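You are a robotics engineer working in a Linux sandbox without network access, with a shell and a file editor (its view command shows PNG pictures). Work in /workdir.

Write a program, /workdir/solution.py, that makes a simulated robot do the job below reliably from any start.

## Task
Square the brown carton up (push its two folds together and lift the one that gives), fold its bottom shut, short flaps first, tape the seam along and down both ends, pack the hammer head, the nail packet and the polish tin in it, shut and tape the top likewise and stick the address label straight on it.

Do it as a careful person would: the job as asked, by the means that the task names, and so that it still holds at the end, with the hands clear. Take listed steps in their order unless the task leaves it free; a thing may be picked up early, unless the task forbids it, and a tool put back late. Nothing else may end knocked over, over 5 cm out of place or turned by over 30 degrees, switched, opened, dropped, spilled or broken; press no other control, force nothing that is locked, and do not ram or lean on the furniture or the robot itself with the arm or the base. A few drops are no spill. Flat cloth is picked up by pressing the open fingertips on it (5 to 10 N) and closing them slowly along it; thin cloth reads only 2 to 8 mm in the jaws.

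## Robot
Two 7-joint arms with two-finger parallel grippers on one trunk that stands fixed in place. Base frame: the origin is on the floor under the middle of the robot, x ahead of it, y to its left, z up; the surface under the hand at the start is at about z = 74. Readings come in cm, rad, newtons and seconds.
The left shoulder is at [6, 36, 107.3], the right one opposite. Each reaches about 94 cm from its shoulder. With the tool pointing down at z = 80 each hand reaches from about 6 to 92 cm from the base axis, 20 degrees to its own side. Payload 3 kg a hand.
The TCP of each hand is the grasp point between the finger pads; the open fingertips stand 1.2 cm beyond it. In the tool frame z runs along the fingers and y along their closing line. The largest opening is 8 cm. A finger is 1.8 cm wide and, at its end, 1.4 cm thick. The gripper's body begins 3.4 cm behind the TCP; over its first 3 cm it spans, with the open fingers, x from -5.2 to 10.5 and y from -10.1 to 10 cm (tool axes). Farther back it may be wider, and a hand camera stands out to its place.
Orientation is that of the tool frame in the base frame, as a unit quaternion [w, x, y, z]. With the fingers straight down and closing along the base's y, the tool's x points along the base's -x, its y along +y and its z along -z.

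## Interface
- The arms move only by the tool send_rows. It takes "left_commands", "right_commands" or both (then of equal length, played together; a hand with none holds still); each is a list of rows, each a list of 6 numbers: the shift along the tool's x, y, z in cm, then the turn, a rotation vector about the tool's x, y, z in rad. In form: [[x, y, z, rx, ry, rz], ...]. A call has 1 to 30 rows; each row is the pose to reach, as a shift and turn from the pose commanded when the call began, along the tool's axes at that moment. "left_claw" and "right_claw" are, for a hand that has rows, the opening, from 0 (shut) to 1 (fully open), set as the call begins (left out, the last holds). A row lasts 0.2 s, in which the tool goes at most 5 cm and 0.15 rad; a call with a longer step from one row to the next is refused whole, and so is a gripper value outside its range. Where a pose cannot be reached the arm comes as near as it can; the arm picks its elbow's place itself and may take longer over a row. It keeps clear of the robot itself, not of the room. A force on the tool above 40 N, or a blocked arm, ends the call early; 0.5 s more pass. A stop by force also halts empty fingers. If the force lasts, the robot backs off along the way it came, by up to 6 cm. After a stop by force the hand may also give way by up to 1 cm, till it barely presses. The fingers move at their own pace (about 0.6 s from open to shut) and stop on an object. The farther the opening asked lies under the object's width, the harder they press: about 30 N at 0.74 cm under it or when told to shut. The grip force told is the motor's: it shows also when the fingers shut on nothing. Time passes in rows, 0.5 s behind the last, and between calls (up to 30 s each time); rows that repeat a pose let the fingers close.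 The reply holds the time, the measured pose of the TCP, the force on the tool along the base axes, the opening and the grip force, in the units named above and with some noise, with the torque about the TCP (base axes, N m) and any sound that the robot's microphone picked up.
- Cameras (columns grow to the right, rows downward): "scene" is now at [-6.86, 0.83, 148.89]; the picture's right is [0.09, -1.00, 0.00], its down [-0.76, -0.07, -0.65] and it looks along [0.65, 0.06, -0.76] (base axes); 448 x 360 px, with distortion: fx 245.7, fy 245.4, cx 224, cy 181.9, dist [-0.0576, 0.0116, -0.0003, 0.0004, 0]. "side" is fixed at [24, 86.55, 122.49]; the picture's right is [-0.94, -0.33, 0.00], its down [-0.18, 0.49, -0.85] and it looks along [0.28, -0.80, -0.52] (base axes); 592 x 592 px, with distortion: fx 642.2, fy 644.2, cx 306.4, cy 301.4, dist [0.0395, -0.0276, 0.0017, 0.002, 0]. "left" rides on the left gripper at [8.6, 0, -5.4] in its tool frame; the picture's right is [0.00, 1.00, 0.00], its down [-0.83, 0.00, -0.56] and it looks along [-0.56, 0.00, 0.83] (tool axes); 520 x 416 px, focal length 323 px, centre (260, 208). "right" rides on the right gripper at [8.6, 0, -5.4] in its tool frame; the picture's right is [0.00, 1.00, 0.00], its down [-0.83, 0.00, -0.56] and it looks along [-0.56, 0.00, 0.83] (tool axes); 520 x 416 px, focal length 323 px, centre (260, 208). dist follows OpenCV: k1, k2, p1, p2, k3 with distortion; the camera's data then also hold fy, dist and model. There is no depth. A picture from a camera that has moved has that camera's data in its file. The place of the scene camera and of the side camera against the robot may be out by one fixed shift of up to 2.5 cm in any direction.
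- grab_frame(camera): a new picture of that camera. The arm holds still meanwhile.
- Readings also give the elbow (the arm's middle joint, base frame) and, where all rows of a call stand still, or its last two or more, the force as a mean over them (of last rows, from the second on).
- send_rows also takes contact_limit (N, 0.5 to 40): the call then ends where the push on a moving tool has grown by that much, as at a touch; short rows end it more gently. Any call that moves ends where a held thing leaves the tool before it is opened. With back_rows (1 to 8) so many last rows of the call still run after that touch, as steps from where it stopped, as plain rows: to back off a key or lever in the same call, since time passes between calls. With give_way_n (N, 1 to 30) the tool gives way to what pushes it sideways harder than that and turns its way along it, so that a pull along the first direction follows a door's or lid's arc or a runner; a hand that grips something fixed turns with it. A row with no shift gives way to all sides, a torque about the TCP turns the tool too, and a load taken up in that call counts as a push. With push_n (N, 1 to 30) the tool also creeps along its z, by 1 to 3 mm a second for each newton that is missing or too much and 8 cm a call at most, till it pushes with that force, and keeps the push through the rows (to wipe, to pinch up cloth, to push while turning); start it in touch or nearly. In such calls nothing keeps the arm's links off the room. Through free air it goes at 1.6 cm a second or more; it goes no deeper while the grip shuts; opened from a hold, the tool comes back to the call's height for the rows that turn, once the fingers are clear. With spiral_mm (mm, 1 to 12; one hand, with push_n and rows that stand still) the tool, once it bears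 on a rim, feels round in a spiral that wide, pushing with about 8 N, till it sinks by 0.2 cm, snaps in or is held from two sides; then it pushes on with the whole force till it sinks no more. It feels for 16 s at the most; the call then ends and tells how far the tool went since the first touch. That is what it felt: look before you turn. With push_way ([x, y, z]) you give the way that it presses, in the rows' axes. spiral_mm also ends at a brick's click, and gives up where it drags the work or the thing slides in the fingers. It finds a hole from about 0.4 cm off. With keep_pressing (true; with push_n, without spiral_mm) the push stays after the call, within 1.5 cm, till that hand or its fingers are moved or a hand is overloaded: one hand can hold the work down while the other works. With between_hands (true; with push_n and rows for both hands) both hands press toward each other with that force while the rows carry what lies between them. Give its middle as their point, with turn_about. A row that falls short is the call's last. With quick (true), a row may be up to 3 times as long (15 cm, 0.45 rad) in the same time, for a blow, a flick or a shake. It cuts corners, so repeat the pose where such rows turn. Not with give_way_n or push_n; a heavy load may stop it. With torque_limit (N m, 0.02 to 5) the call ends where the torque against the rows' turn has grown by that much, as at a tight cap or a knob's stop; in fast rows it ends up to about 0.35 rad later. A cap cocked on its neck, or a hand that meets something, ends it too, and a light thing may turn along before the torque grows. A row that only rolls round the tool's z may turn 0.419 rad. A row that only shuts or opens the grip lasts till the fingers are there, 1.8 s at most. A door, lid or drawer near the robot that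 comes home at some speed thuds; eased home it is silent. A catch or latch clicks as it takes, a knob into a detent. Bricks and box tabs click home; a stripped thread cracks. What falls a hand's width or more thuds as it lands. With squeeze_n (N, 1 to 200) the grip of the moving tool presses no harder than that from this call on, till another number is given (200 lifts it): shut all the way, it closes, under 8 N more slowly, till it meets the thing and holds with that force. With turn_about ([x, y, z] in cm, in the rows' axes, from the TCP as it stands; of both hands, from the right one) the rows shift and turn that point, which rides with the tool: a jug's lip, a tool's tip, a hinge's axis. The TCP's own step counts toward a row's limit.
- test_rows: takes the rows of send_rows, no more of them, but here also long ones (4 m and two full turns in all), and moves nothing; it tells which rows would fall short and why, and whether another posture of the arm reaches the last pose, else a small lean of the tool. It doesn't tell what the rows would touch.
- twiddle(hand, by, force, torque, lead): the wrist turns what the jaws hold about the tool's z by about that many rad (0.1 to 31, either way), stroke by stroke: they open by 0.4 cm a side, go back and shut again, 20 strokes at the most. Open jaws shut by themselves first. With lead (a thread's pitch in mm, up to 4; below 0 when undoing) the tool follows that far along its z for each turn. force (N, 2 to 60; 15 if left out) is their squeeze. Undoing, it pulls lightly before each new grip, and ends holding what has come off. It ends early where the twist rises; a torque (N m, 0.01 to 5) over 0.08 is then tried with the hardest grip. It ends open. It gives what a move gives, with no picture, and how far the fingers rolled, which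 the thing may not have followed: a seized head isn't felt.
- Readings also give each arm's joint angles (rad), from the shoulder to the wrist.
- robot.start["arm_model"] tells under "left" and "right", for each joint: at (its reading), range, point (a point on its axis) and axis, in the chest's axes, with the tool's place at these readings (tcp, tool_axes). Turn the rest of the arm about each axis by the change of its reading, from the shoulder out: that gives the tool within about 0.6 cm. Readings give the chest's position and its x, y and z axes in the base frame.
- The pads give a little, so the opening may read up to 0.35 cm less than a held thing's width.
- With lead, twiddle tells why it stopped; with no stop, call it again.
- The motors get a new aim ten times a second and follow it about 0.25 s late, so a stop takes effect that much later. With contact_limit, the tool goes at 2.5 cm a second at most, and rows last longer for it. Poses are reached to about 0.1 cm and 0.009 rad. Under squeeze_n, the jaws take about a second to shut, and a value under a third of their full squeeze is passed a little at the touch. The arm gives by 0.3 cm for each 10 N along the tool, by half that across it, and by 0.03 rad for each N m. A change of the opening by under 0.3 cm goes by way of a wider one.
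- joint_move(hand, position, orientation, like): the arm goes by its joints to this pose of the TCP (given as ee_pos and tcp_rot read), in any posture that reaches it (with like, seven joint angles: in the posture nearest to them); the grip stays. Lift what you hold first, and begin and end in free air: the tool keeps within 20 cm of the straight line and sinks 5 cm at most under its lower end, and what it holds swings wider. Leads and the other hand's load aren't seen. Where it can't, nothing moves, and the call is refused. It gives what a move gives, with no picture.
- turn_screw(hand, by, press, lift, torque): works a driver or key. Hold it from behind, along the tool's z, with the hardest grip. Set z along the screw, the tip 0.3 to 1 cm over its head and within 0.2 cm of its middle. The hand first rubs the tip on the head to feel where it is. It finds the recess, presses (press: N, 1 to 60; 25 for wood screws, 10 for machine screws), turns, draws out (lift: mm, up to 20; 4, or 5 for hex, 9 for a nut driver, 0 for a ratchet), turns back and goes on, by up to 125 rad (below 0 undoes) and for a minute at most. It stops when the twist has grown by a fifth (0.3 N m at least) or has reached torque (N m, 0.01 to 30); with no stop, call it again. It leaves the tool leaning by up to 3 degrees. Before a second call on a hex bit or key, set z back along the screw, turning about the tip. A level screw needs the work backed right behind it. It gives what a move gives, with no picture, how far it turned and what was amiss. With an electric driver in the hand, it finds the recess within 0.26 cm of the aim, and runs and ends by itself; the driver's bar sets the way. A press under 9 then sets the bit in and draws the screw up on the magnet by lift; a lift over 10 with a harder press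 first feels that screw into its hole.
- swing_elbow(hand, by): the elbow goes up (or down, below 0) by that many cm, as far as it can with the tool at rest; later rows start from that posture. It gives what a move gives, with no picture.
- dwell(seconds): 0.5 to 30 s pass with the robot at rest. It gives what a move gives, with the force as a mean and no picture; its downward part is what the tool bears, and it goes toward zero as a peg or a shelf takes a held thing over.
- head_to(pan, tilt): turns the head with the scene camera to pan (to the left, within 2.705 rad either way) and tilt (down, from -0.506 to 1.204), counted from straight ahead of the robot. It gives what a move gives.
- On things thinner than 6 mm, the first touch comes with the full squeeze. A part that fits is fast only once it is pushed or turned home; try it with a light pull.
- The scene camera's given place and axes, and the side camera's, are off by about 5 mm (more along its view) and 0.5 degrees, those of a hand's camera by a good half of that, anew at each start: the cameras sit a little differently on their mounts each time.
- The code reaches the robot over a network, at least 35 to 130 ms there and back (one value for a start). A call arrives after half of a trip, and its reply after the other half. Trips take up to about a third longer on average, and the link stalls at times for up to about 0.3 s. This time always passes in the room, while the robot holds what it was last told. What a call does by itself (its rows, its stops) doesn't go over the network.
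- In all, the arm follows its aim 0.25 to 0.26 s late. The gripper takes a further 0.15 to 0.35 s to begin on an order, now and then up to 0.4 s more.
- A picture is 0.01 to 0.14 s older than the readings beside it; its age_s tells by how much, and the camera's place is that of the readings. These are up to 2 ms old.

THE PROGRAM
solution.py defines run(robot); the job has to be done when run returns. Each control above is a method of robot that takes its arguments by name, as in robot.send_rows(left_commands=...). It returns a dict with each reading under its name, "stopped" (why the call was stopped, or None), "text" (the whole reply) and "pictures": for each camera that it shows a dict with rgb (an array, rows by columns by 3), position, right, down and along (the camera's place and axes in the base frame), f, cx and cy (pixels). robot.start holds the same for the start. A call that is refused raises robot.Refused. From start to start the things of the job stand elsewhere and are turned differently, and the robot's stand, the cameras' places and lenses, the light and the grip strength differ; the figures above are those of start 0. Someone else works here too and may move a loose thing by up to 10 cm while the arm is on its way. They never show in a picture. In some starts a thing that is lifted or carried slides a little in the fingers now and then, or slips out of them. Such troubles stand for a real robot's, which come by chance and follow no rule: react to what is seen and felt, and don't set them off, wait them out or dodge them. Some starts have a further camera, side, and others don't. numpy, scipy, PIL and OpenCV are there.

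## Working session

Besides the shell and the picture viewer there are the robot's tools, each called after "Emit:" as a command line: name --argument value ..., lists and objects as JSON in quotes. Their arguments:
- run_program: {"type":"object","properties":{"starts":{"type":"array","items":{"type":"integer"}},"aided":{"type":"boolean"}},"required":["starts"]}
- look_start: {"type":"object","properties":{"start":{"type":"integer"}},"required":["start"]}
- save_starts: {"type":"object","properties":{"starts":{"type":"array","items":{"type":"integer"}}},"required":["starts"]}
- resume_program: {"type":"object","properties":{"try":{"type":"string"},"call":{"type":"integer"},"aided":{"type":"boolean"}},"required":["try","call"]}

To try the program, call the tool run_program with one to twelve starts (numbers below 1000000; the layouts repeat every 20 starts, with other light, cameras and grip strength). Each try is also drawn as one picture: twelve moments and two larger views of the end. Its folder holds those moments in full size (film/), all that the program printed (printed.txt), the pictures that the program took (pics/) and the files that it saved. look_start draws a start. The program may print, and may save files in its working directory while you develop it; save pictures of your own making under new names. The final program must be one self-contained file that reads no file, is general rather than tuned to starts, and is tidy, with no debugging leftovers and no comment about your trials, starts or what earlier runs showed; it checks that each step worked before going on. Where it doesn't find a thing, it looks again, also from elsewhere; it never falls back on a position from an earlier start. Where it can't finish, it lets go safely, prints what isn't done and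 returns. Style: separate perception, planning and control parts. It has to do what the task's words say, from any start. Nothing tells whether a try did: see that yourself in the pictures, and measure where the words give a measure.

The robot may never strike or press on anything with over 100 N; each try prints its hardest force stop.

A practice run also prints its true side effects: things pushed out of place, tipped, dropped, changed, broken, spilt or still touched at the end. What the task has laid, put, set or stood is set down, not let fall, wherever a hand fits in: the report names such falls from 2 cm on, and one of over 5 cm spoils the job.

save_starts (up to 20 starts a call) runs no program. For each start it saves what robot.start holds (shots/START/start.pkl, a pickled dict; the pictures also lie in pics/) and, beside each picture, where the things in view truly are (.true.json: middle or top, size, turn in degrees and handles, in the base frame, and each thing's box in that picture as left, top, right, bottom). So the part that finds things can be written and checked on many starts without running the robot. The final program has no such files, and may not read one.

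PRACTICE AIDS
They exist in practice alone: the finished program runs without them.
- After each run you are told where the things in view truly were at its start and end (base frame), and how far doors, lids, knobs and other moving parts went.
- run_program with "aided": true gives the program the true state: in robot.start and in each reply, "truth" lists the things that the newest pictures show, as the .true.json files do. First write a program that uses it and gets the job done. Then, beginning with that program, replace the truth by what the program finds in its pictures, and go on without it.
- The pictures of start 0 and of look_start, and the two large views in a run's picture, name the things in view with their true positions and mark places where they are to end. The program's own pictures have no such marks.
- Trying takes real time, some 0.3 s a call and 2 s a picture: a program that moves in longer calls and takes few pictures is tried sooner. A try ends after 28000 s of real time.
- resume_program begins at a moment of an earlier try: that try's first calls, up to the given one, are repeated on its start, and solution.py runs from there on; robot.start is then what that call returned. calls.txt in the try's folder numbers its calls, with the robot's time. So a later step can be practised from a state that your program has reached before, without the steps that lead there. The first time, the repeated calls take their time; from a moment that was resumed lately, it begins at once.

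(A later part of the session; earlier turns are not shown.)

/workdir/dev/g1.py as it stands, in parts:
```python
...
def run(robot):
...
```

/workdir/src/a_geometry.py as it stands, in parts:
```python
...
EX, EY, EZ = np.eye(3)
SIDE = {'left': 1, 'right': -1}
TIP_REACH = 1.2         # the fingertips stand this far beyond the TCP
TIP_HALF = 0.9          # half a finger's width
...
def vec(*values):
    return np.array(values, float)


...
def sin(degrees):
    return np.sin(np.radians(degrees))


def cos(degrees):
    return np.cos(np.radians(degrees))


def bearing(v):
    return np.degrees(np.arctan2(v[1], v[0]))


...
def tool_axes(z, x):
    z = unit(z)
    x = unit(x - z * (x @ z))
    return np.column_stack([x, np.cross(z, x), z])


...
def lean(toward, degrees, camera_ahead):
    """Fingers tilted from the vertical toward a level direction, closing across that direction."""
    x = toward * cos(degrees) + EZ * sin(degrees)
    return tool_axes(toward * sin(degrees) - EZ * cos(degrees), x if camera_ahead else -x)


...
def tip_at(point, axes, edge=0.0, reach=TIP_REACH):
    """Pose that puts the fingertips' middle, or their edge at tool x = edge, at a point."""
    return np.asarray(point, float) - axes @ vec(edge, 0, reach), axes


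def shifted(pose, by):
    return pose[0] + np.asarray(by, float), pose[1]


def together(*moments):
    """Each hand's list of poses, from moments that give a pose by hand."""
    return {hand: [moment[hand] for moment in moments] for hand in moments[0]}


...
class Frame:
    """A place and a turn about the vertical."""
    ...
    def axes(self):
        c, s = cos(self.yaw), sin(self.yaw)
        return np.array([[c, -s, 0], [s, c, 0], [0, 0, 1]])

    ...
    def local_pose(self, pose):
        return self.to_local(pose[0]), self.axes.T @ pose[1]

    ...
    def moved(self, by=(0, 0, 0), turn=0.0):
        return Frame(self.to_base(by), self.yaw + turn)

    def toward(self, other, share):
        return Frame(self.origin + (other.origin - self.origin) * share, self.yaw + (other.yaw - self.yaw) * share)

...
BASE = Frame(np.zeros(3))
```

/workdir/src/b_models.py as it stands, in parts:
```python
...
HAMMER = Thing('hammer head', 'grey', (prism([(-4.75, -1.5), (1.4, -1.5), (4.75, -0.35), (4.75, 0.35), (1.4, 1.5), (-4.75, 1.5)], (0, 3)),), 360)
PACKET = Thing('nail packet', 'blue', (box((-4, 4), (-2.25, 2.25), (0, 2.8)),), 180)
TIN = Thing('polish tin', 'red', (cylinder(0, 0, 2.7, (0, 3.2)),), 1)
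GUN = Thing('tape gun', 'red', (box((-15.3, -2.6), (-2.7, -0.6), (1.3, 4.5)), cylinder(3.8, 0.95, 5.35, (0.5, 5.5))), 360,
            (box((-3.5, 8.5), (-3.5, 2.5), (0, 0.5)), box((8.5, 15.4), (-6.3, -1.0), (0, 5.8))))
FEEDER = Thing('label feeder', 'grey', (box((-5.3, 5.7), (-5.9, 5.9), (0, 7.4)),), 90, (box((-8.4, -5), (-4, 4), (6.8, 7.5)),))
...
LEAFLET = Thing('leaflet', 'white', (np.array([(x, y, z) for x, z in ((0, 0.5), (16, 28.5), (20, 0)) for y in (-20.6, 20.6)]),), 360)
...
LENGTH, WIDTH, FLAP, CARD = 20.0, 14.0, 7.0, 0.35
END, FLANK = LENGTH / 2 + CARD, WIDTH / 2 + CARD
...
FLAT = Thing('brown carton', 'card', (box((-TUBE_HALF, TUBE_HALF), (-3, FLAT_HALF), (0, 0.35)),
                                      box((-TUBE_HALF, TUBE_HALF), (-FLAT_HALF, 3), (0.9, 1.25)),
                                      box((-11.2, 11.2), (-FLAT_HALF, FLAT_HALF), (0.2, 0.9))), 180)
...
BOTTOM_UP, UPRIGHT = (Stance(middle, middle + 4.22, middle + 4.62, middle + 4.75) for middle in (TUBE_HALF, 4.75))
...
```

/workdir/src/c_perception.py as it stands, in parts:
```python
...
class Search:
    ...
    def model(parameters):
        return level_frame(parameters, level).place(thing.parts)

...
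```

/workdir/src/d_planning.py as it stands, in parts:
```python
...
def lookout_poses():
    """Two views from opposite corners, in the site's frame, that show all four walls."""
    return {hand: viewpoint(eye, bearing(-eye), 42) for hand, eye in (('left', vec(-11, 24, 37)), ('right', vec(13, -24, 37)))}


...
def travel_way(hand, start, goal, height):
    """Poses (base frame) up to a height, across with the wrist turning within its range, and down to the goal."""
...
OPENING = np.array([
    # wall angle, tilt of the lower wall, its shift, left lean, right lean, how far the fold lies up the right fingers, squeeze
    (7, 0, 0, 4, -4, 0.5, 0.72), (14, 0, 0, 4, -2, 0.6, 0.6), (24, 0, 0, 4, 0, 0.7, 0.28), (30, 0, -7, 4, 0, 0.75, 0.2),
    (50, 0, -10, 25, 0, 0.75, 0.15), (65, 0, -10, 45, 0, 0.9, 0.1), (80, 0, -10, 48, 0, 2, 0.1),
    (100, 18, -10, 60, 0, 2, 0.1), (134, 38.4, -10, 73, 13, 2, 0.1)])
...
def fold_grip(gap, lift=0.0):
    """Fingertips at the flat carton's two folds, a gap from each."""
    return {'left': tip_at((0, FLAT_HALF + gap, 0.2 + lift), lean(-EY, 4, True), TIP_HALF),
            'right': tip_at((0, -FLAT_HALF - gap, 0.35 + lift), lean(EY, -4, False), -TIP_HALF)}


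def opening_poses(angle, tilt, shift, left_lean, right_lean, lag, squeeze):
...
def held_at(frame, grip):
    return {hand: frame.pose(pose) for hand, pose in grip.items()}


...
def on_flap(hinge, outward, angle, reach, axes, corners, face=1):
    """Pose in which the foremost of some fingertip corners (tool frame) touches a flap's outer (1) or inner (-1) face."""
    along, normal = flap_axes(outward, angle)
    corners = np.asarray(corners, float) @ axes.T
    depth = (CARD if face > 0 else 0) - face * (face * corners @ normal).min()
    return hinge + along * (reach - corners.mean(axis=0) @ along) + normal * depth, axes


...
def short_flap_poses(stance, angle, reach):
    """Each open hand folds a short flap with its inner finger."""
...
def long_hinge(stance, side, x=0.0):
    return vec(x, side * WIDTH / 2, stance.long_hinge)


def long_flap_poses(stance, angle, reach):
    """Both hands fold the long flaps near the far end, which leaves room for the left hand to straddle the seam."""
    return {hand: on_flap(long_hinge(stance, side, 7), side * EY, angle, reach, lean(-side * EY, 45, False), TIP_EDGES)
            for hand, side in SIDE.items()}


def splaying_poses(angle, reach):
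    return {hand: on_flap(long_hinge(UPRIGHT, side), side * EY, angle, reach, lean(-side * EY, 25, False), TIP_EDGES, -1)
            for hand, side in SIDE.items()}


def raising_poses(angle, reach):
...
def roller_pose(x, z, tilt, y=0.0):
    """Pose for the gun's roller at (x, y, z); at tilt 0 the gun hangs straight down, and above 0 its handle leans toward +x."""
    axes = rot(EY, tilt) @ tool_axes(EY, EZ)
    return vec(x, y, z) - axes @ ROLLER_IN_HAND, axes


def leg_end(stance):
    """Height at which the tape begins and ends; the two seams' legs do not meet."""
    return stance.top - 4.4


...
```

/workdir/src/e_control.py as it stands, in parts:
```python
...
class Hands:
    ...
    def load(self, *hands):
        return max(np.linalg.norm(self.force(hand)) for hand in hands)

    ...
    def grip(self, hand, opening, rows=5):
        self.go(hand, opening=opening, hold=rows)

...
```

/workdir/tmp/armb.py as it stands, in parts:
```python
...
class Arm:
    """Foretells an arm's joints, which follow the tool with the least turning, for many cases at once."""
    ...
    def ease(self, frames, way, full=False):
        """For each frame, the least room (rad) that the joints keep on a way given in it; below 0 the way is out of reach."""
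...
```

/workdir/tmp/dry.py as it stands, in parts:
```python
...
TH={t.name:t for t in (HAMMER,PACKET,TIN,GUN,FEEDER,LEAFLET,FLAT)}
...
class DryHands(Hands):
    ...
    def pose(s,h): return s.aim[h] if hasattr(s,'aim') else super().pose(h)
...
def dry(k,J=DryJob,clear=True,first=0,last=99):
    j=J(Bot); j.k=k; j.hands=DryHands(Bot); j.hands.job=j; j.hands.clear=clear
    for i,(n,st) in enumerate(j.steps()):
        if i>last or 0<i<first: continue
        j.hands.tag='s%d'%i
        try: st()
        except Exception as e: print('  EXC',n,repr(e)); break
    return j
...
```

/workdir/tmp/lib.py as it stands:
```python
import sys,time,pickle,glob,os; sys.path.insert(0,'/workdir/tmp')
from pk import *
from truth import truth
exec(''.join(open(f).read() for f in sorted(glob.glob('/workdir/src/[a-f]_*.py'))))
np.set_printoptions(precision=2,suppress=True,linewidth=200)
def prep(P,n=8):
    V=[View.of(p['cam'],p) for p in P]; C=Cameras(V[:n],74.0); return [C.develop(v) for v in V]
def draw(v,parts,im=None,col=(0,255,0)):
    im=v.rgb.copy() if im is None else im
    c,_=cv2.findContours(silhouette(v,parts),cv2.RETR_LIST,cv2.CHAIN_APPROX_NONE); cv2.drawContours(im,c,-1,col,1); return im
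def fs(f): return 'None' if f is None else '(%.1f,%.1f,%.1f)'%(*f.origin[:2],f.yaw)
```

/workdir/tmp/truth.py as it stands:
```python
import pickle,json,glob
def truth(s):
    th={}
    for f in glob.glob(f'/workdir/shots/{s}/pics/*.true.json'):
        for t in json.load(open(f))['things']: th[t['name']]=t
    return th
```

```bash
cd /workdir
cat > tmp/t8.py <<'E'
exec(open('/workdir/tmp/lib.py').read()); exec(open('/workdir/tmp/armb.py').read())
from arm import M,CH
A={h:Arm(M[h],CH) for h in SIDE}
LAY=pickle.load(open('/workdir/tmp/layouts.pkl','rb')); TH={t.name:t for t in (HAMMER,PACKET,TIN,GUN,FEEDER,LEAFLET,FLAT)}
def grips(grip,f0,f1,n=7,gap=0): return together(*[held_at(f0.toward(f1,s),grip(s,gap)) for s in np.linspace(0,1,n)])
def tape(st,ft=10,nt=-72):
    top,low=st.top,leg_end(st); x=END+1.0
    return {'right':[roller_pose(*k) for k in [(x+2,top+3,ft,-12),(x+2,top+1,ft),(x+1.5,low,ft),(x,top-.6,ft),(x,top-.6,-5),(END,top+1,-5),(5,top+1,-5),(-3,top+1,-20),(-END,top+1,-35),(-x,top,nt),(-x,low,nt),(-x,low,-38),(-x-2,low,-38),(-x-2,top+3,-35),(-6,top+3,-35,-14)]]}
def short(st,way,cam):
    def poses(angle,reach):
        out={}
        for hand,side in SIDE.items():
            outward=way*side*EX; axes=tool_axes(-outward*sin(15)-EZ*cos(15),cam[hand]*EY); s=-np.sign(axes[:,1]@outward)
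            out[hand]=on_flap(outward*LENGTH/2+EZ*st.short_hinge,outward,angle,reach,axes,[(0,s*y,TIP_REACH) for y in (4,5.4)])
        return out
    return together(*[poses(*k) for k in ((-25,5.5),(90,3),(140,3))])
def straddle(st,ln=25,x=-6,sl=45,sx=0):
    f=lambda a,r: on_flap(long_hinge(st,1,x),EY,a,r,lean(EX,ln,False),[(TIP_HALF,3.2,TIP_REACH)])
    S=lambda h: tip_at((sx,5.3,st.top+h),lean(-EY,sl,False),TIP_HALF)
    return {'left':[long_flap_poses(st,-35,9)['left'],long_flap_poses(st,93,4)['left'],long_flap_poses(st,-10,8)['left'],f(-10,8),f(90,3.8),shifted(f(90,3.8),(-3,8,5)),shifted(S(4),(-3,4,0)),S(0)]}
XS=range(32,69,4); YS=range(-8,25,4)
def full(hand,way,yaw):
    K=Frame(vec(50,8,74),yaw); start=Frame(K.origin).pose(lookout_poses()[hand])
    return [K.local_pose(p) for p in [start]+travel_way(hand,start,K.pose(way[0]),105)]+way[1:]
def rooms(runs,F):
    return np.hstack([A[h].ease(F,full(h,way,F[0].yaw),True) for run in runs for h,way in run.items()]),[h for run in runs for h in run]
def show(runs,yaws):
    print('    '+' | '.join(('yaw %d'%w).ljust(3*len(XS)-1) for w in yaws)); T=[]
    for w in yaws:
        R,hs=rooms(runs,[Frame(vec(x,y,74),w) for y in YS for x in XS])
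        T.append(np.array(['..' if r.min()>0.2 else (hs[r.argmin()//8][0].upper() if r.min()<0.05 else hs[r.argmin()//8][0])+'1234567x'[r.argmin()%8] for r in R]).reshape(len(YS),-1))
    for i,y in list(enumerate(YS))[::-1]:
        if -4<=y<=20: print('%3d '%y+' | '.join(' '.join(t[i]) for t in T))
if __name__=='__main__':
    print(list(XS)); Y=(-10,0,10,20)
    print('tape'); show([tape(BOTTOM_UP),tape(UPRIGHT)],Y)
    for a in ((25,-6,45),(12,-7,35)): print('straddle',a); show([straddle(st,*a) for st in (BOTTOM_UP,UPRIGHT)],Y)
    print('overturn'); show([grips(overturning_grip,BASE.moved((0,0,17)),BASE.moved((0,0,13)),13)],Y)
    print('splay+raise'); show([together(splaying_poses(10,9),splaying_poses(-90,4),splaying_poses(-155,4.2)),together(raising_poses(-105,10),raising_poses(-60,6),raising_poses(10,5))],Y)
    print('short top, left far'); show([short(UPRIGHT,1,dict(left=1,right=-1))],Y)
    print('squaring'); show([together(fold_grip(1.5),*[opening_poses(*k) for k in OPENING])],(-20,-10,0,10))
    print('standing, short'); show([grips(standing_grip,BASE.moved((0,0,7)),BASE.moved((0,0,12))),together(*[held_at(BASE.moved(turn=-90),short_flap_poses(BOTTOM_UP,*k)) for k in ((-25,5.5),(90,3),(165,3))])],(-20,-10,0,10))
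E
time python tmp/t8.py
```

```text
[32, 36, 40, 44, 48, 52, 56, 60, 64, 68]
tape
    yaw -10                       | yaw 0                         | yaw 10                        | yaw 20                       
 20 R5 R5 R5 R5 R5 R5 r5 rx Rx Rx | R5 Rx R5 Rx Rx rx Rx Rx Rx Rx | R5 Rx Rx Rx Rx Rx Rx Rx Rx Rx | Rx Rx Rx Rx Rx Rx Rx Rx Rx Rx
 16 Rx R5 R5 R5 R5 R5 r5 r5 Rx Rx | Rx Rx Rx r5 rx .. .. Rx Rx Rx | Rx Rx Rx .. .. .. Rx Rx Rx Rx | Rx Rx r4 r4 .. Rx Rx Rx Rx Rx
 12 R5 R5 R5 R5 R5 R5 r5 .. .. Rx | Rx Rx Rx Rx r5 .. .. .. Rx Rx | Rx R5 r4 r4 r4 .. .. Rx Rx Rx | R4 R4 R4 r4 r4 .. Rx Rx Rx Rx
  8 R5 R5 R5 Rx R5 R5 r5 .. .. Rx | Rx R5 R5 R5 r4 .. .. .. Rx Rx | R5 R4 R4 R4 r4 r4 .. Rx Rx Rx | R4 R4 R4 R4 r4 .. Rx Rx Rx Rx
  4 Rx R5 R5 R5 R5 r5 r5 .. .. .. | Rx R5 R5 R4 R4 r4 r4 .. Rx Rx | R5 R4 R4 R4 R4 r4 r4 Rx Rx Rx | R4 R4 R4 R4 R4 r4 Rx Rx Rx Rx
  0 Rx R5 R5 R5 R5 R4 r4 .. .. .. | Rx Rx R4 R4 R4 R4 r4 .. .. Rx | Rx R4 R4 R4 R4 R4 r4 .. Rx Rx | Rx R4 R4 R4 R4 r4 Rx Rx Rx Rx
 -4 Rx Rx R5 R5 R4 R4 r4 r4 .. .. | Rx Rx R4 R4 R4 R4 R4 r4 .. Rx | Rx R4 R4 R4 R4 R4 r4 .. Rx Rx | Rx R2 R4 R4 R4 r4 .. Rx Rx Rx
straddle (25, -6, 45)
    yaw -10                       | yaw 0                         | yaw 10                        | yaw 20                       
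 20 Lx L4 L4 Lx Lx Lx Lx Lx .. .. | Lx L2 Lx Lx Lx Lx Lx Lx Lx .. | Lx Lx Lx L4 Lx Lx Lx Lx Lx Lx | Lx Lx Lx L4 Lx L5 Lx Lx Lx Lx
 16 Lx Lx Lx Lx Lx Lx Lx Lx .. .. | Lx L4 Lx Lx Lx Lx Lx Lx Lx .. | Lx L4 L4 Lx Lx Lx Lx Lx Lx Lx | Lx Lx L4 L4 L6 Lx Lx Lx Lx Lx
 12 L4 Lx Lx Lx Lx Lx Lx Lx lx .. | Lx Lx L4 Lx Lx Lx Lx Lx Lx .. | Lx Lx L4 L4 L6 Lx Lx Lx Lx Lx | Lx L6 L4 L4 L6 Lx Lx Lx Lx Lx
  8 Lx Lx Lx Lx Lx Lx Lx Lx .. .. | Lx L4 Lx Lx Lx Lx Lx Lx Lx .. | L6 L4 L4 Lx L6 Lx Lx Lx Lx lx | L6 Lx Lx Lx Lx Lx Lx Lx Lx Lx
  4 L4 L4 Lx Lx Lx Lx Lx Lx .. .. | L4 L4 Lx L6 Lx Lx Lx Lx Lx .. | Lx L4 Lx L1 Lx Lx Lx Lx Lx .. | L6 Lx Lx Lx Lx Lx Lx Lx Lx Lx
  0 L4 Lx L1 Lx Lx Lx Lx Lx .. .. | L4 Lx Lx Lx Lx Lx Lx Lx .. .. | Lx L4 Lx Lx Lx Lx Lx Lx Lx .. | Lx L4 Lx Lx Lx Lx Lx Lx Lx lx
 -4 Lx L1 Lx Lx Lx Lx Lx .. .. .. | Lx L1 Lx Lx Lx Lx Lx Lx .. .. | Lx Lx Lx Lx Lx Lx Lx Lx lx .. | Lx Lx Lx Lx L1 Lx Lx Lx Lx ..
straddle (12, -7, 35)
    yaw -10                       | yaw 0                         | yaw 10                        | yaw 20                       
 20 L2 L4 L4 L4 Lx l4 Lx .. .. .. | Lx L4 L4 L4 Lx l4 .. .. .. .. | Lx L4 L4 L4 Lx l4 l4 Lx .. .. | Lx L4 L4 L4 Lx Lx Lx Lx .. ..
 16 L4 L4 L4 Lx Lx l4 lx .. .. .. | Lx L4 L4 Lx Lx l4 .. .. .. .. | L2 L4 L4 Lx Lx Lx Lx Lx .. .. | Lx L4 L4 Lx Lx Lx Lx Lx .. ..
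 12 L4 L4 Lx Lx l4 l4 Lx .. .. .. | L4 L4 L4 Lx Lx lx lx .. .. .. | L4 L4 L4 Lx Lx Lx Lx Lx .. .. | L4 L4 Lx Lx Lx Lx Lx Lx .. ..
  8 L4 L4 Lx L4 l4 .. lx .. .. .. | L4 L4 Lx Lx Lx Lx Lx .. .. .. | L4 L4 Lx Lx Lx Lx Lx .. .. .. | Lx Lx Lx Lx Lx Lx Lx lx .. ..
  4 L4 Lx Lx Lx Lx .. .. .. .. .. | L4 Lx Lx Lx Lx Lx .. .. .. .. | Lx Lx Lx Lx Lx Lx Lx .. .. .. | Lx Lx Lx Lx Lx Lx Lx .. .. ..
  0 Lx Lx Lx Lx lx Lx .. .. .. .. | Lx Lx Lx Lx Lx Lx .. .. .. .. | Lx Lx Lx Lx Lx Lx .. .. .. .. | L5 Lx Lx Lx L6 Lx Lx .. .. ..
 -4 Lx Lx Lx Lx Lx .. .. .. .. .. | Lx Lx Lx l1 Lx .. .. .. .. .. | Lx Lx L1 L1 Lx l1 .. .. .. .. | Lx Lx Lx Lx Lx Lx lx .. .. ..
overturn
    yaw -10                       | yaw 0                         | yaw 10                        | yaw 20                       
 20 R5 R5 R5 R5 R5 R5 R5 R2 R2 Rx | L4 l4 l4 .. Rx .. .. .. .. Rx | L4 L4 L4 l4 .. .. .. .. .. Rx | L4 L4 L4 L4 l4 .. Lx .. .. Rx
 16 L4 l4 l4 .. .. .. .. r6 Rx Rx | L4 L4 l4 .. .. .. .. .. .. Rx | L4 L4 L4 l4 .. .. .. .. .. Rx | L4 L4 L4 L4 l4 .. lx .. .. Rx
 12 L4 l4 l4 .. .. .. .. .. .. .. | L4 L4 l4 .. .. .. .. .. .. .. | L4 L4 L4 l4 .. .. .. .. .. .. | L4 L4 L2 L2 L2 l6 Lx .. .. ..
  8 L4 l4 l4 .. .. .. .. .. .. .. | L4 L4 l4 .. .. lx .. .. .. .. | L4 L4 L4 Lx .. .. .. .. .. .. | L2 L2 L2 L2 L2 .. .. .. .. ..
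  4 L4 l4 .. .. .. .. .. .. .. .. | Lx L4 l4 .. .. .. .. .. .. .. | L2 L2 L2 L2 l6 .. .. .. .. .. | L2 L2 L2 L2 L2 L5 .. .. .. ..
  0 R4 r4 r4 .. .. .. .. .. .. .. | L2 L2 l2 .. .. .. .. .. .. .. | L2 L2 L2 L2 .. .. .. .. .. .. | L6 L2 L2 L2 L2 Lx .. .. .. ..
 -4 R4 R4 r4 .. .. .. .. .. .. .. | L2 L2 L2 .. .. .. .. .. .. .. | L2 L2 L2 L2 Lx .. .. .. .. .. | L6 L2 L2 L2 L2 .. .. .. .. ..
splay+raise
    yaw -10                       | yaw 0                         | yaw 10                        | yaw 20                       
 20 Rx l4 l4 Lx .. .. .. .. .. Rx | L4 L4 l4 .. .. .. .. .. .. Rx | L4 L4 L4 l4 .. .. .. .. .. Rx | L4 L4 L4 l4 Lx .. .. .. .. Rx
 16 L4 l4 l4 Lx .. .. .. .. .. Rx | L4 L4 l4 Lx .. .. .. .. .. Rx | L4 L4 L4 l4 .. .. .. .. .. Rx | L4 L4 L4 l4 Lx .. .. .. .. Rx
 12 L4 l4 l4 .. .. .. .. .. .. .. | L4 L4 l4 Lx .. .. .. .. .. .. | L4 L4 L4 l4 .. .. .. .. .. .. | Lx L4 L4 L4 l4 .. .. .. .. R4
  8 R4 r4 Lx .. .. .. .. .. .. .. | L4 L4 l4 .. .. .. .. .. .. .. | L4 L4 L4 l4 .. .. .. .. .. .. | L4 L4 L4 L4 l4 .. .. .. .. ..
  4 R4 R4 r4 .. .. .. .. .. .. .. | L4 l4 Lx .. .. .. .. .. .. .. | L4 L4 L4 l4 .. .. .. .. .. .. | Lx L4 L4 L4 l4 .. .. .. .. ..
  0 R4 R4 r4 .. .. .. .. .. .. .. | L4 l4 l4 .. .. .. .. .. .. .. | L4 L4 l4 l4 .. .. .. .. .. .. | Lx L4 Lx l4 l4 .. .. .. .. ..
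 -4 R4 R4 r4 r4 .. .. .. .. .. .. | R4 l4 .. .. .. .. .. .. .. .. | L4 L4 l4 .. .. .. .. .. .. .. | Lx Lx L4 l4 .. .. .. .. .. ..
short top, left far
    yaw -10                       | yaw 0                         | yaw 10                        | yaw 20                       
 20 L4 l4 l4 .. .. .. .. Lx Lx Lx | L4 l4 l4 .. .. .. .. Lx Lx Lx | L4 l4 l4 .. .. .. .. Lx Lx Lx | L4 l4 l4 .. .. .. .. .. Lx Lx
 16 L4 l4 l4 .. .. .. .. Lx Lx Lx | L4 l4 l4 .. .. .. .. Lx Lx Lx | L4 l4 Rx .. .. .. .. Lx Lx Lx | L4 l4 l4 rx .. .. .. .. Lx Lx
 12 L4 l4 l4 .. .. .. Lx Lx Lx Lx | L4 l4 l4 .. .. .. .. Lx Lx Lx | L4 l4 l4 Rx .. .. .. Lx Lx Lx | L4 l4 l4 Rx Rx .. .. lx Lx Lx
  8 L4 l4 l4 .. .. .. Lx Lx Lx Lx | L4 l4 l4 Rx .. .. Lx Lx Lx Lx | L4 l4 l4 .. Rx .. .. Lx Lx Lx | L4 l4 l4 rx Rx .. .. Lx Lx Lx
  4 l4 l4 .. Rx .. Lx Lx Lx Lx Lx | l4 l4 .. .. Rx .. Lx Lx Lx Lx | l4 l4 .. .. Rx .. Lx Lx Lx Lx | l4 l4 r4 Rx Rx Rx .. Lx Lx Lx
  0 l4 l4 .. .. Rx Lx Lx Lx Lx Lx | l4 l4 .. .. Rx Lx Lx Lx Lx Lx | l4 r4 r4 r4 Rx Rx Lx Lx Lx Lx | R4 Rx Rx Rx Rx Rx Rx Lx Lx Lx
 -4 l4 .. .. .. Lx Lx Lx Lx Lx Lx | r4 r4 r4 r4 Rx Rx Lx Lx Lx Lx | R4 R4 R4 Rx Rx Rx Lx Lx Lx Lx | R4 Rx Rx Rx Rx Rx Lx Lx Lx Lx
squaring
    yaw -20                       | yaw -10                       | yaw 0                         | yaw 10                       
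 20 Rx l4 l4 .. .. .. .. .. .. Rx | Rx l4 l4 .. .. .. .. .. .. Rx | Lx L4 l4 .. .. .. .. .. .. Rx | Lx Lx L4 l4 .. .. .. .. .. Rx
 16 Rx Rx l4 .. .. .. .. .. .. Rx | Rx Rx l4 .. .. .. .. .. .. Rx | Lx L4 l4 .. .. .. .. .. .. Rx | Lx Lx L4 l4 .. .. .. .. .. Rx
 12 Rx Rx Rx .. .. .. .. .. .. .. | Rx Rx l4 .. .. .. .. .. .. .. | Rx Rx l4 .. .. .. .. .. .. .. | Lx Lx L4 l4 l7 .. .. .. .. ..
  8 Rx Rx Rx Rx .. .. .. .. .. .. | Rx Rx Rx .. .. .. .. .. .. .. | Rx Rx l4 .. .. .. .. .. .. .. | Lx Lx l4 L7 L7 l7 l7 .. .. ..
  4 Rx Rx Rx Rx .. .. .. .. .. .. | Rx Rx Rx .. .. .. .. .. .. .. | Rx Rx l7 l7 l7 .. .. .. .. .. | Rx L4 L7 L7 L7 L7 l7 l7 l7 ..
  0 Rx Rx Rx Rx .. .. .. .. .. .. | Rx Rx Rx rx .. .. .. .. .. .. | Rx Rx Rx L7 l7 l7 .. .. .. .. | Rx Rx L7 L7 L7 L7 L7 l7 l7 l7
 -4 Rx Rx Rx Rx r4 .. .. .. .. .. | Rx Rx Rx rx .. .. .. .. .. .. | Rx Rx Rx L7 L7 l7 l7 .. .. .. | Rx Rx L7 L7 L7 L7 L7 L7 L7 l7
standing, short
    yaw -20                       | yaw -10                       | yaw 0                         | yaw 10                       
 20 R5 R5 Rx R5 R5 Rx Rx Rx Lx Lx | Lx Rx R5 R2 R5 r5 .. .. r7 Rx | L4 Lx Lx l4 .. .. .. r7 r7 Rx | L4 L4 L4 Lx l4 .. r7 r7 R7 Rx
 16 R5 R5 Rx R5 R5 R5 R5 R5 r5 Lx | Lx Rx Rx R5 r5 .. .. .. .. Rx | Rx L4 Lx l4 .. .. .. .. r7 Rx | Rx L4 L4 Lx l4 .. .. r7 r7 Rx
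 12 Lx R5 Rx R5 R5 R5 R5 r5 r5 Lx | R5 Rx R5 r5 .. .. .. .. .. .. | Rx L4 L4 l4 .. .. .. .. .. r7 | Lx L4 Lx L4 l4 .. .. .. r7 R7
  8 R5 R5 Rx R5 R5 r5 r5 r5 .. Lx | Rx Rx l4 .. .. .. .. .. .. .. | L4 Lx L4 l4 .. .. .. .. .. r7 | Lx L4 L4 Lx l4 .. .. .. r7 r7
  4 R5 R5 R5 R5 r5 r5 .. .. .. Lx | Rx L4 l4 .. .. .. .. .. .. .. | L4 L4 L4 l4 .. .. .. .. .. .. | L6 L6 L6 Lx l4 .. .. .. .. r7
  0 R5 Rx R5 r5 r5 .. .. .. l7 Lx | Lx R4 r4 .. .. .. .. .. .. .. | L6 L6 Lx l4 .. .. .. .. .. .. | L6 L6 L6 L6 .. .. .. .. .. r7
 -4 Lx Rx R4 r4 .. .. .. .. l7 Lx | R4 Lx R4 r4 .. .. .. .. .. l7 | L6 L6 r4 .. .. .. .. .. .. .. | L6 L6 L6 L6 .. .. .. .. .. ..
real	0m23.903s
user	0m23.674s
sys	0m0.233s
```

```bash
cd /workdir && ls -la . src tmp dev bak | head -150 && wc -l src/*.py
```

```text
.:
total 108
drwxr-xr-x 10 agent agent  4096 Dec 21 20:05 .
drwxr-xr-x 22 root  root   4096 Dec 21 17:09 ..
-rw-r--r--  1 agent agent    37 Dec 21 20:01 .gitignore
drwxr-xr-x  3 agent agent  4096 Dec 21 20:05 bak
-rw-r--r--  1 agent agent   732 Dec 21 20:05 build.py
drwxr-xr-x  2 agent agent  4096 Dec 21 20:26 dev
drwxr-xr-x  2 agent agent  4096 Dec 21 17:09 pics
drwxr-xr-x 47 agent agent  4096 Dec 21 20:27 runs
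drwxr-xr-x 22 agent agent  4096 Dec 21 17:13 shots
-rw-r--r--  1 agent agent 48850 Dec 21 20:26 solution.py
drwxr-xr-x  2 agent agent  4096 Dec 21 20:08 src
drwxr-xr-x  3 agent agent  4096 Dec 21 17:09 start0
drwxr-xr-x  2 agent agent  4096 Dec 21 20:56 tmp

bak:
total 12
drwxr-xr-x  3 agent agent 4096 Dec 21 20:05 .
drwxr-xr-x 10 agent agent 4096 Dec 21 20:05 ..
drwxr-xr-x  2 agent agent 4096 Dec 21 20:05 src_040

dev:
total 148
drwxr-xr-x  2 agent agent  4096 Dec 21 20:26 .
drwxr-xr-x 10 agent agent  4096 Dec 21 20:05 ..
-rw-r--r--  1 agent agent 14014 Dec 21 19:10 base.py
-rw-r--r--  1 agent agent  1454 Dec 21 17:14 e1.py
-rw-r--r--  1 agent agent  1318 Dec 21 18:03 e10.py
-rw-r--r--  1 agent agent   775 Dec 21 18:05 e11.py
-rw-r--r--  1 agent agent   706 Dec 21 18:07 e12.py
-rw-r--r--  1 agent agent  1086 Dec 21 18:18 e13.py
-rw-r--r--  1 agent agent  2212 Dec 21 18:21 e14.py
-rw-r--r--  1 agent agent  2043 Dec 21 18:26 e15.py
-rw-r--r--  1 agent agent  1692 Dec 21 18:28 e16.py
-rw-r--r--  1 agent agent   585 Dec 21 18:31 e17.py
-rw-r--r--  1 agent agent  1278 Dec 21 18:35 e18.py
-rw-r--r--  1 agent agent  1264 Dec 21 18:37 e19.py
-rw-r--r--  1 agent agent  1061 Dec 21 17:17 e2.py
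-rw-r--r--  1 agent agent  1328 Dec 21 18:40 e20.py
-rw-r--r--  1 agent agent   650 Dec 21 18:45 e21.py
-rw-r--r--  1 agent agent   843 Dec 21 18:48 e22.py
-rw-r--r--  1 agent agent   925 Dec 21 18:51 e23.py
-rw-r--r--  1 agent agent  1771 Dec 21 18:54 e24.py
-rw-r--r--  1 agent agent  1541 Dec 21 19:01 e25.py
-rw-r--r--  1 agent agent  2146 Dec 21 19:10 e26.py
-rw-r--r--  1 agent agent  2925 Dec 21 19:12 e27.py
-rw-r--r--  1 agent agent   858 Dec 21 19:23 e28.py
-rw-r--r--  1 agent agent  2127 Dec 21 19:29 e29.py
-rw-r--r--  1 agent agent  1807 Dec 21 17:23 e3.py
-rw-r--r--  1 agent agent  1516 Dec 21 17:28 e4.py
-rw-r--r--  1 agent agent  1613 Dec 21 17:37 e5.py
-rw-r--r--  1 agent agent  1990 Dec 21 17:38 e6.py
-rw-r--r--  1 agent agent  2617 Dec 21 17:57 e7.py
-rw-r--r--  1 agent agent  2640 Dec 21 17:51 e8.py
-rw-r--r--  1 agent agent  1294 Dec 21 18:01 e9.py
-rw-r--r--  1 agent agent  2074 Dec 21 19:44 f1.py
-rw-r--r--  1 agent agent  1603 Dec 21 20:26 g1.py

src:
total 100
drwxr-xr-x  2 agent agent  4096 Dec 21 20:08 .
drwxr-xr-x 10 agent agent  4096 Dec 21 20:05 ..
-rw-r--r--  1 agent agent  4486 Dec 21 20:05 a_geometry.py
-rw-r--r--  1 agent agent  5156 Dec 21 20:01 b_models.py
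-rw-r--r--  1 agent agent 14146 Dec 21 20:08 c_perception.py
-rw-r--r--  1 agent agent 16230 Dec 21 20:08 d_planning.py
-rw-r--r--  1 agent agent  6601 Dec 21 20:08 dev.py
-rw-r--r--  1 agent agent  7229 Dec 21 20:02 e_control.py
-rw-r--r--  1 agent agent 26194 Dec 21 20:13 f_job.py

tmp:
total 2428
drwxr-xr-x  2 agent agent    4096 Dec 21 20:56 .
drwxr-xr-x 10 agent agent    4096 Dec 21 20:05 ..
-rw-r--r--  1 agent agent    1279 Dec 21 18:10 arm.py
-rw-r--r--  1 agent agent    3462 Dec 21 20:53 armb.py
-rw-r--r--  1 agent agent     663 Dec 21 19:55 c1.py
-rw-r--r--  1 agent agent     470 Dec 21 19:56 cal.py
-rw-r--r--  1 agent agent     333 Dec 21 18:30 crop.py
-rw-r--r--  1 agent agent    5028 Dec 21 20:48 dry.py
-rw-r--r--  1 agent agent     385 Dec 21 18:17 k1.py
-rw-r--r--  1 agent agent     980 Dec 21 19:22 k2.py
-rw-r--r--  1 agent agent     956 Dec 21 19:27 k3.py
-rw-r--r--  1 agent agent     590 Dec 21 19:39 k4.py
-rw-r--r--  1 agent agent    1559 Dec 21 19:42 k5.py
-rw-r--r--  1 agent agent     629 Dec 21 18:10 lay.py
-rw-r--r--  1 agent agent    6433 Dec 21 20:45 layouts.pkl
-rw-r--r--  1 agent agent     658 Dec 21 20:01 lib.py
-rw-r--r--  1 agent agent 1026436 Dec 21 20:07 m.png
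-rw-r--r--  1 agent agent  460428 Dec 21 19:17 m2.png
-rw-r--r--  1 agent agent  855439 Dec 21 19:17 m3.png
-rw-r--r--  1 agent agent     617 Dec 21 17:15 mont.py
-rw-r--r--  1 agent agent    1477 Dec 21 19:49 pk.py
-rw-r--r--  1 agent agent    1566 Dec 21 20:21 post.py
-rw-r--r--  1 agent agent    4752 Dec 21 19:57 pp.py
-rw-r--r--  1 agent agent     683 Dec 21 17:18 r1.py
-rw-r--r--  1 agent agent    1145 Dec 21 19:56 r2.py
-rw-r--r--  1 agent agent     669 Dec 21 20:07 t1.py
-rw-r--r--  1 agent agent    1085 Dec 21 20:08 t2.py
-rw-r--r--  1 agent agent    1087 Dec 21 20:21 t3.py
-rw-r--r--  1 agent agent     374 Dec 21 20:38 t4.py
-rw-r--r--  1 agent agent     835 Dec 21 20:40 t5.py
-rw-r--r--  1 agent agent    1765 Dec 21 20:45 t6.py
-rw-r--r--  1 agent agent    2344 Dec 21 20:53 t7.py
-rw-r--r--  1 agent agent    3405 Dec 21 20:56 t8.py
-rw-r--r--  1 agent agent     189 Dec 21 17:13 truth.py
  141 src/a_geometry.py
  112 src/b_models.py
  284 src/c_perception.py
  341 src/d_planning.py
   85 src/dev.py
  135 src/e_control.py
  510 src/f_job.py
 1608 total
```

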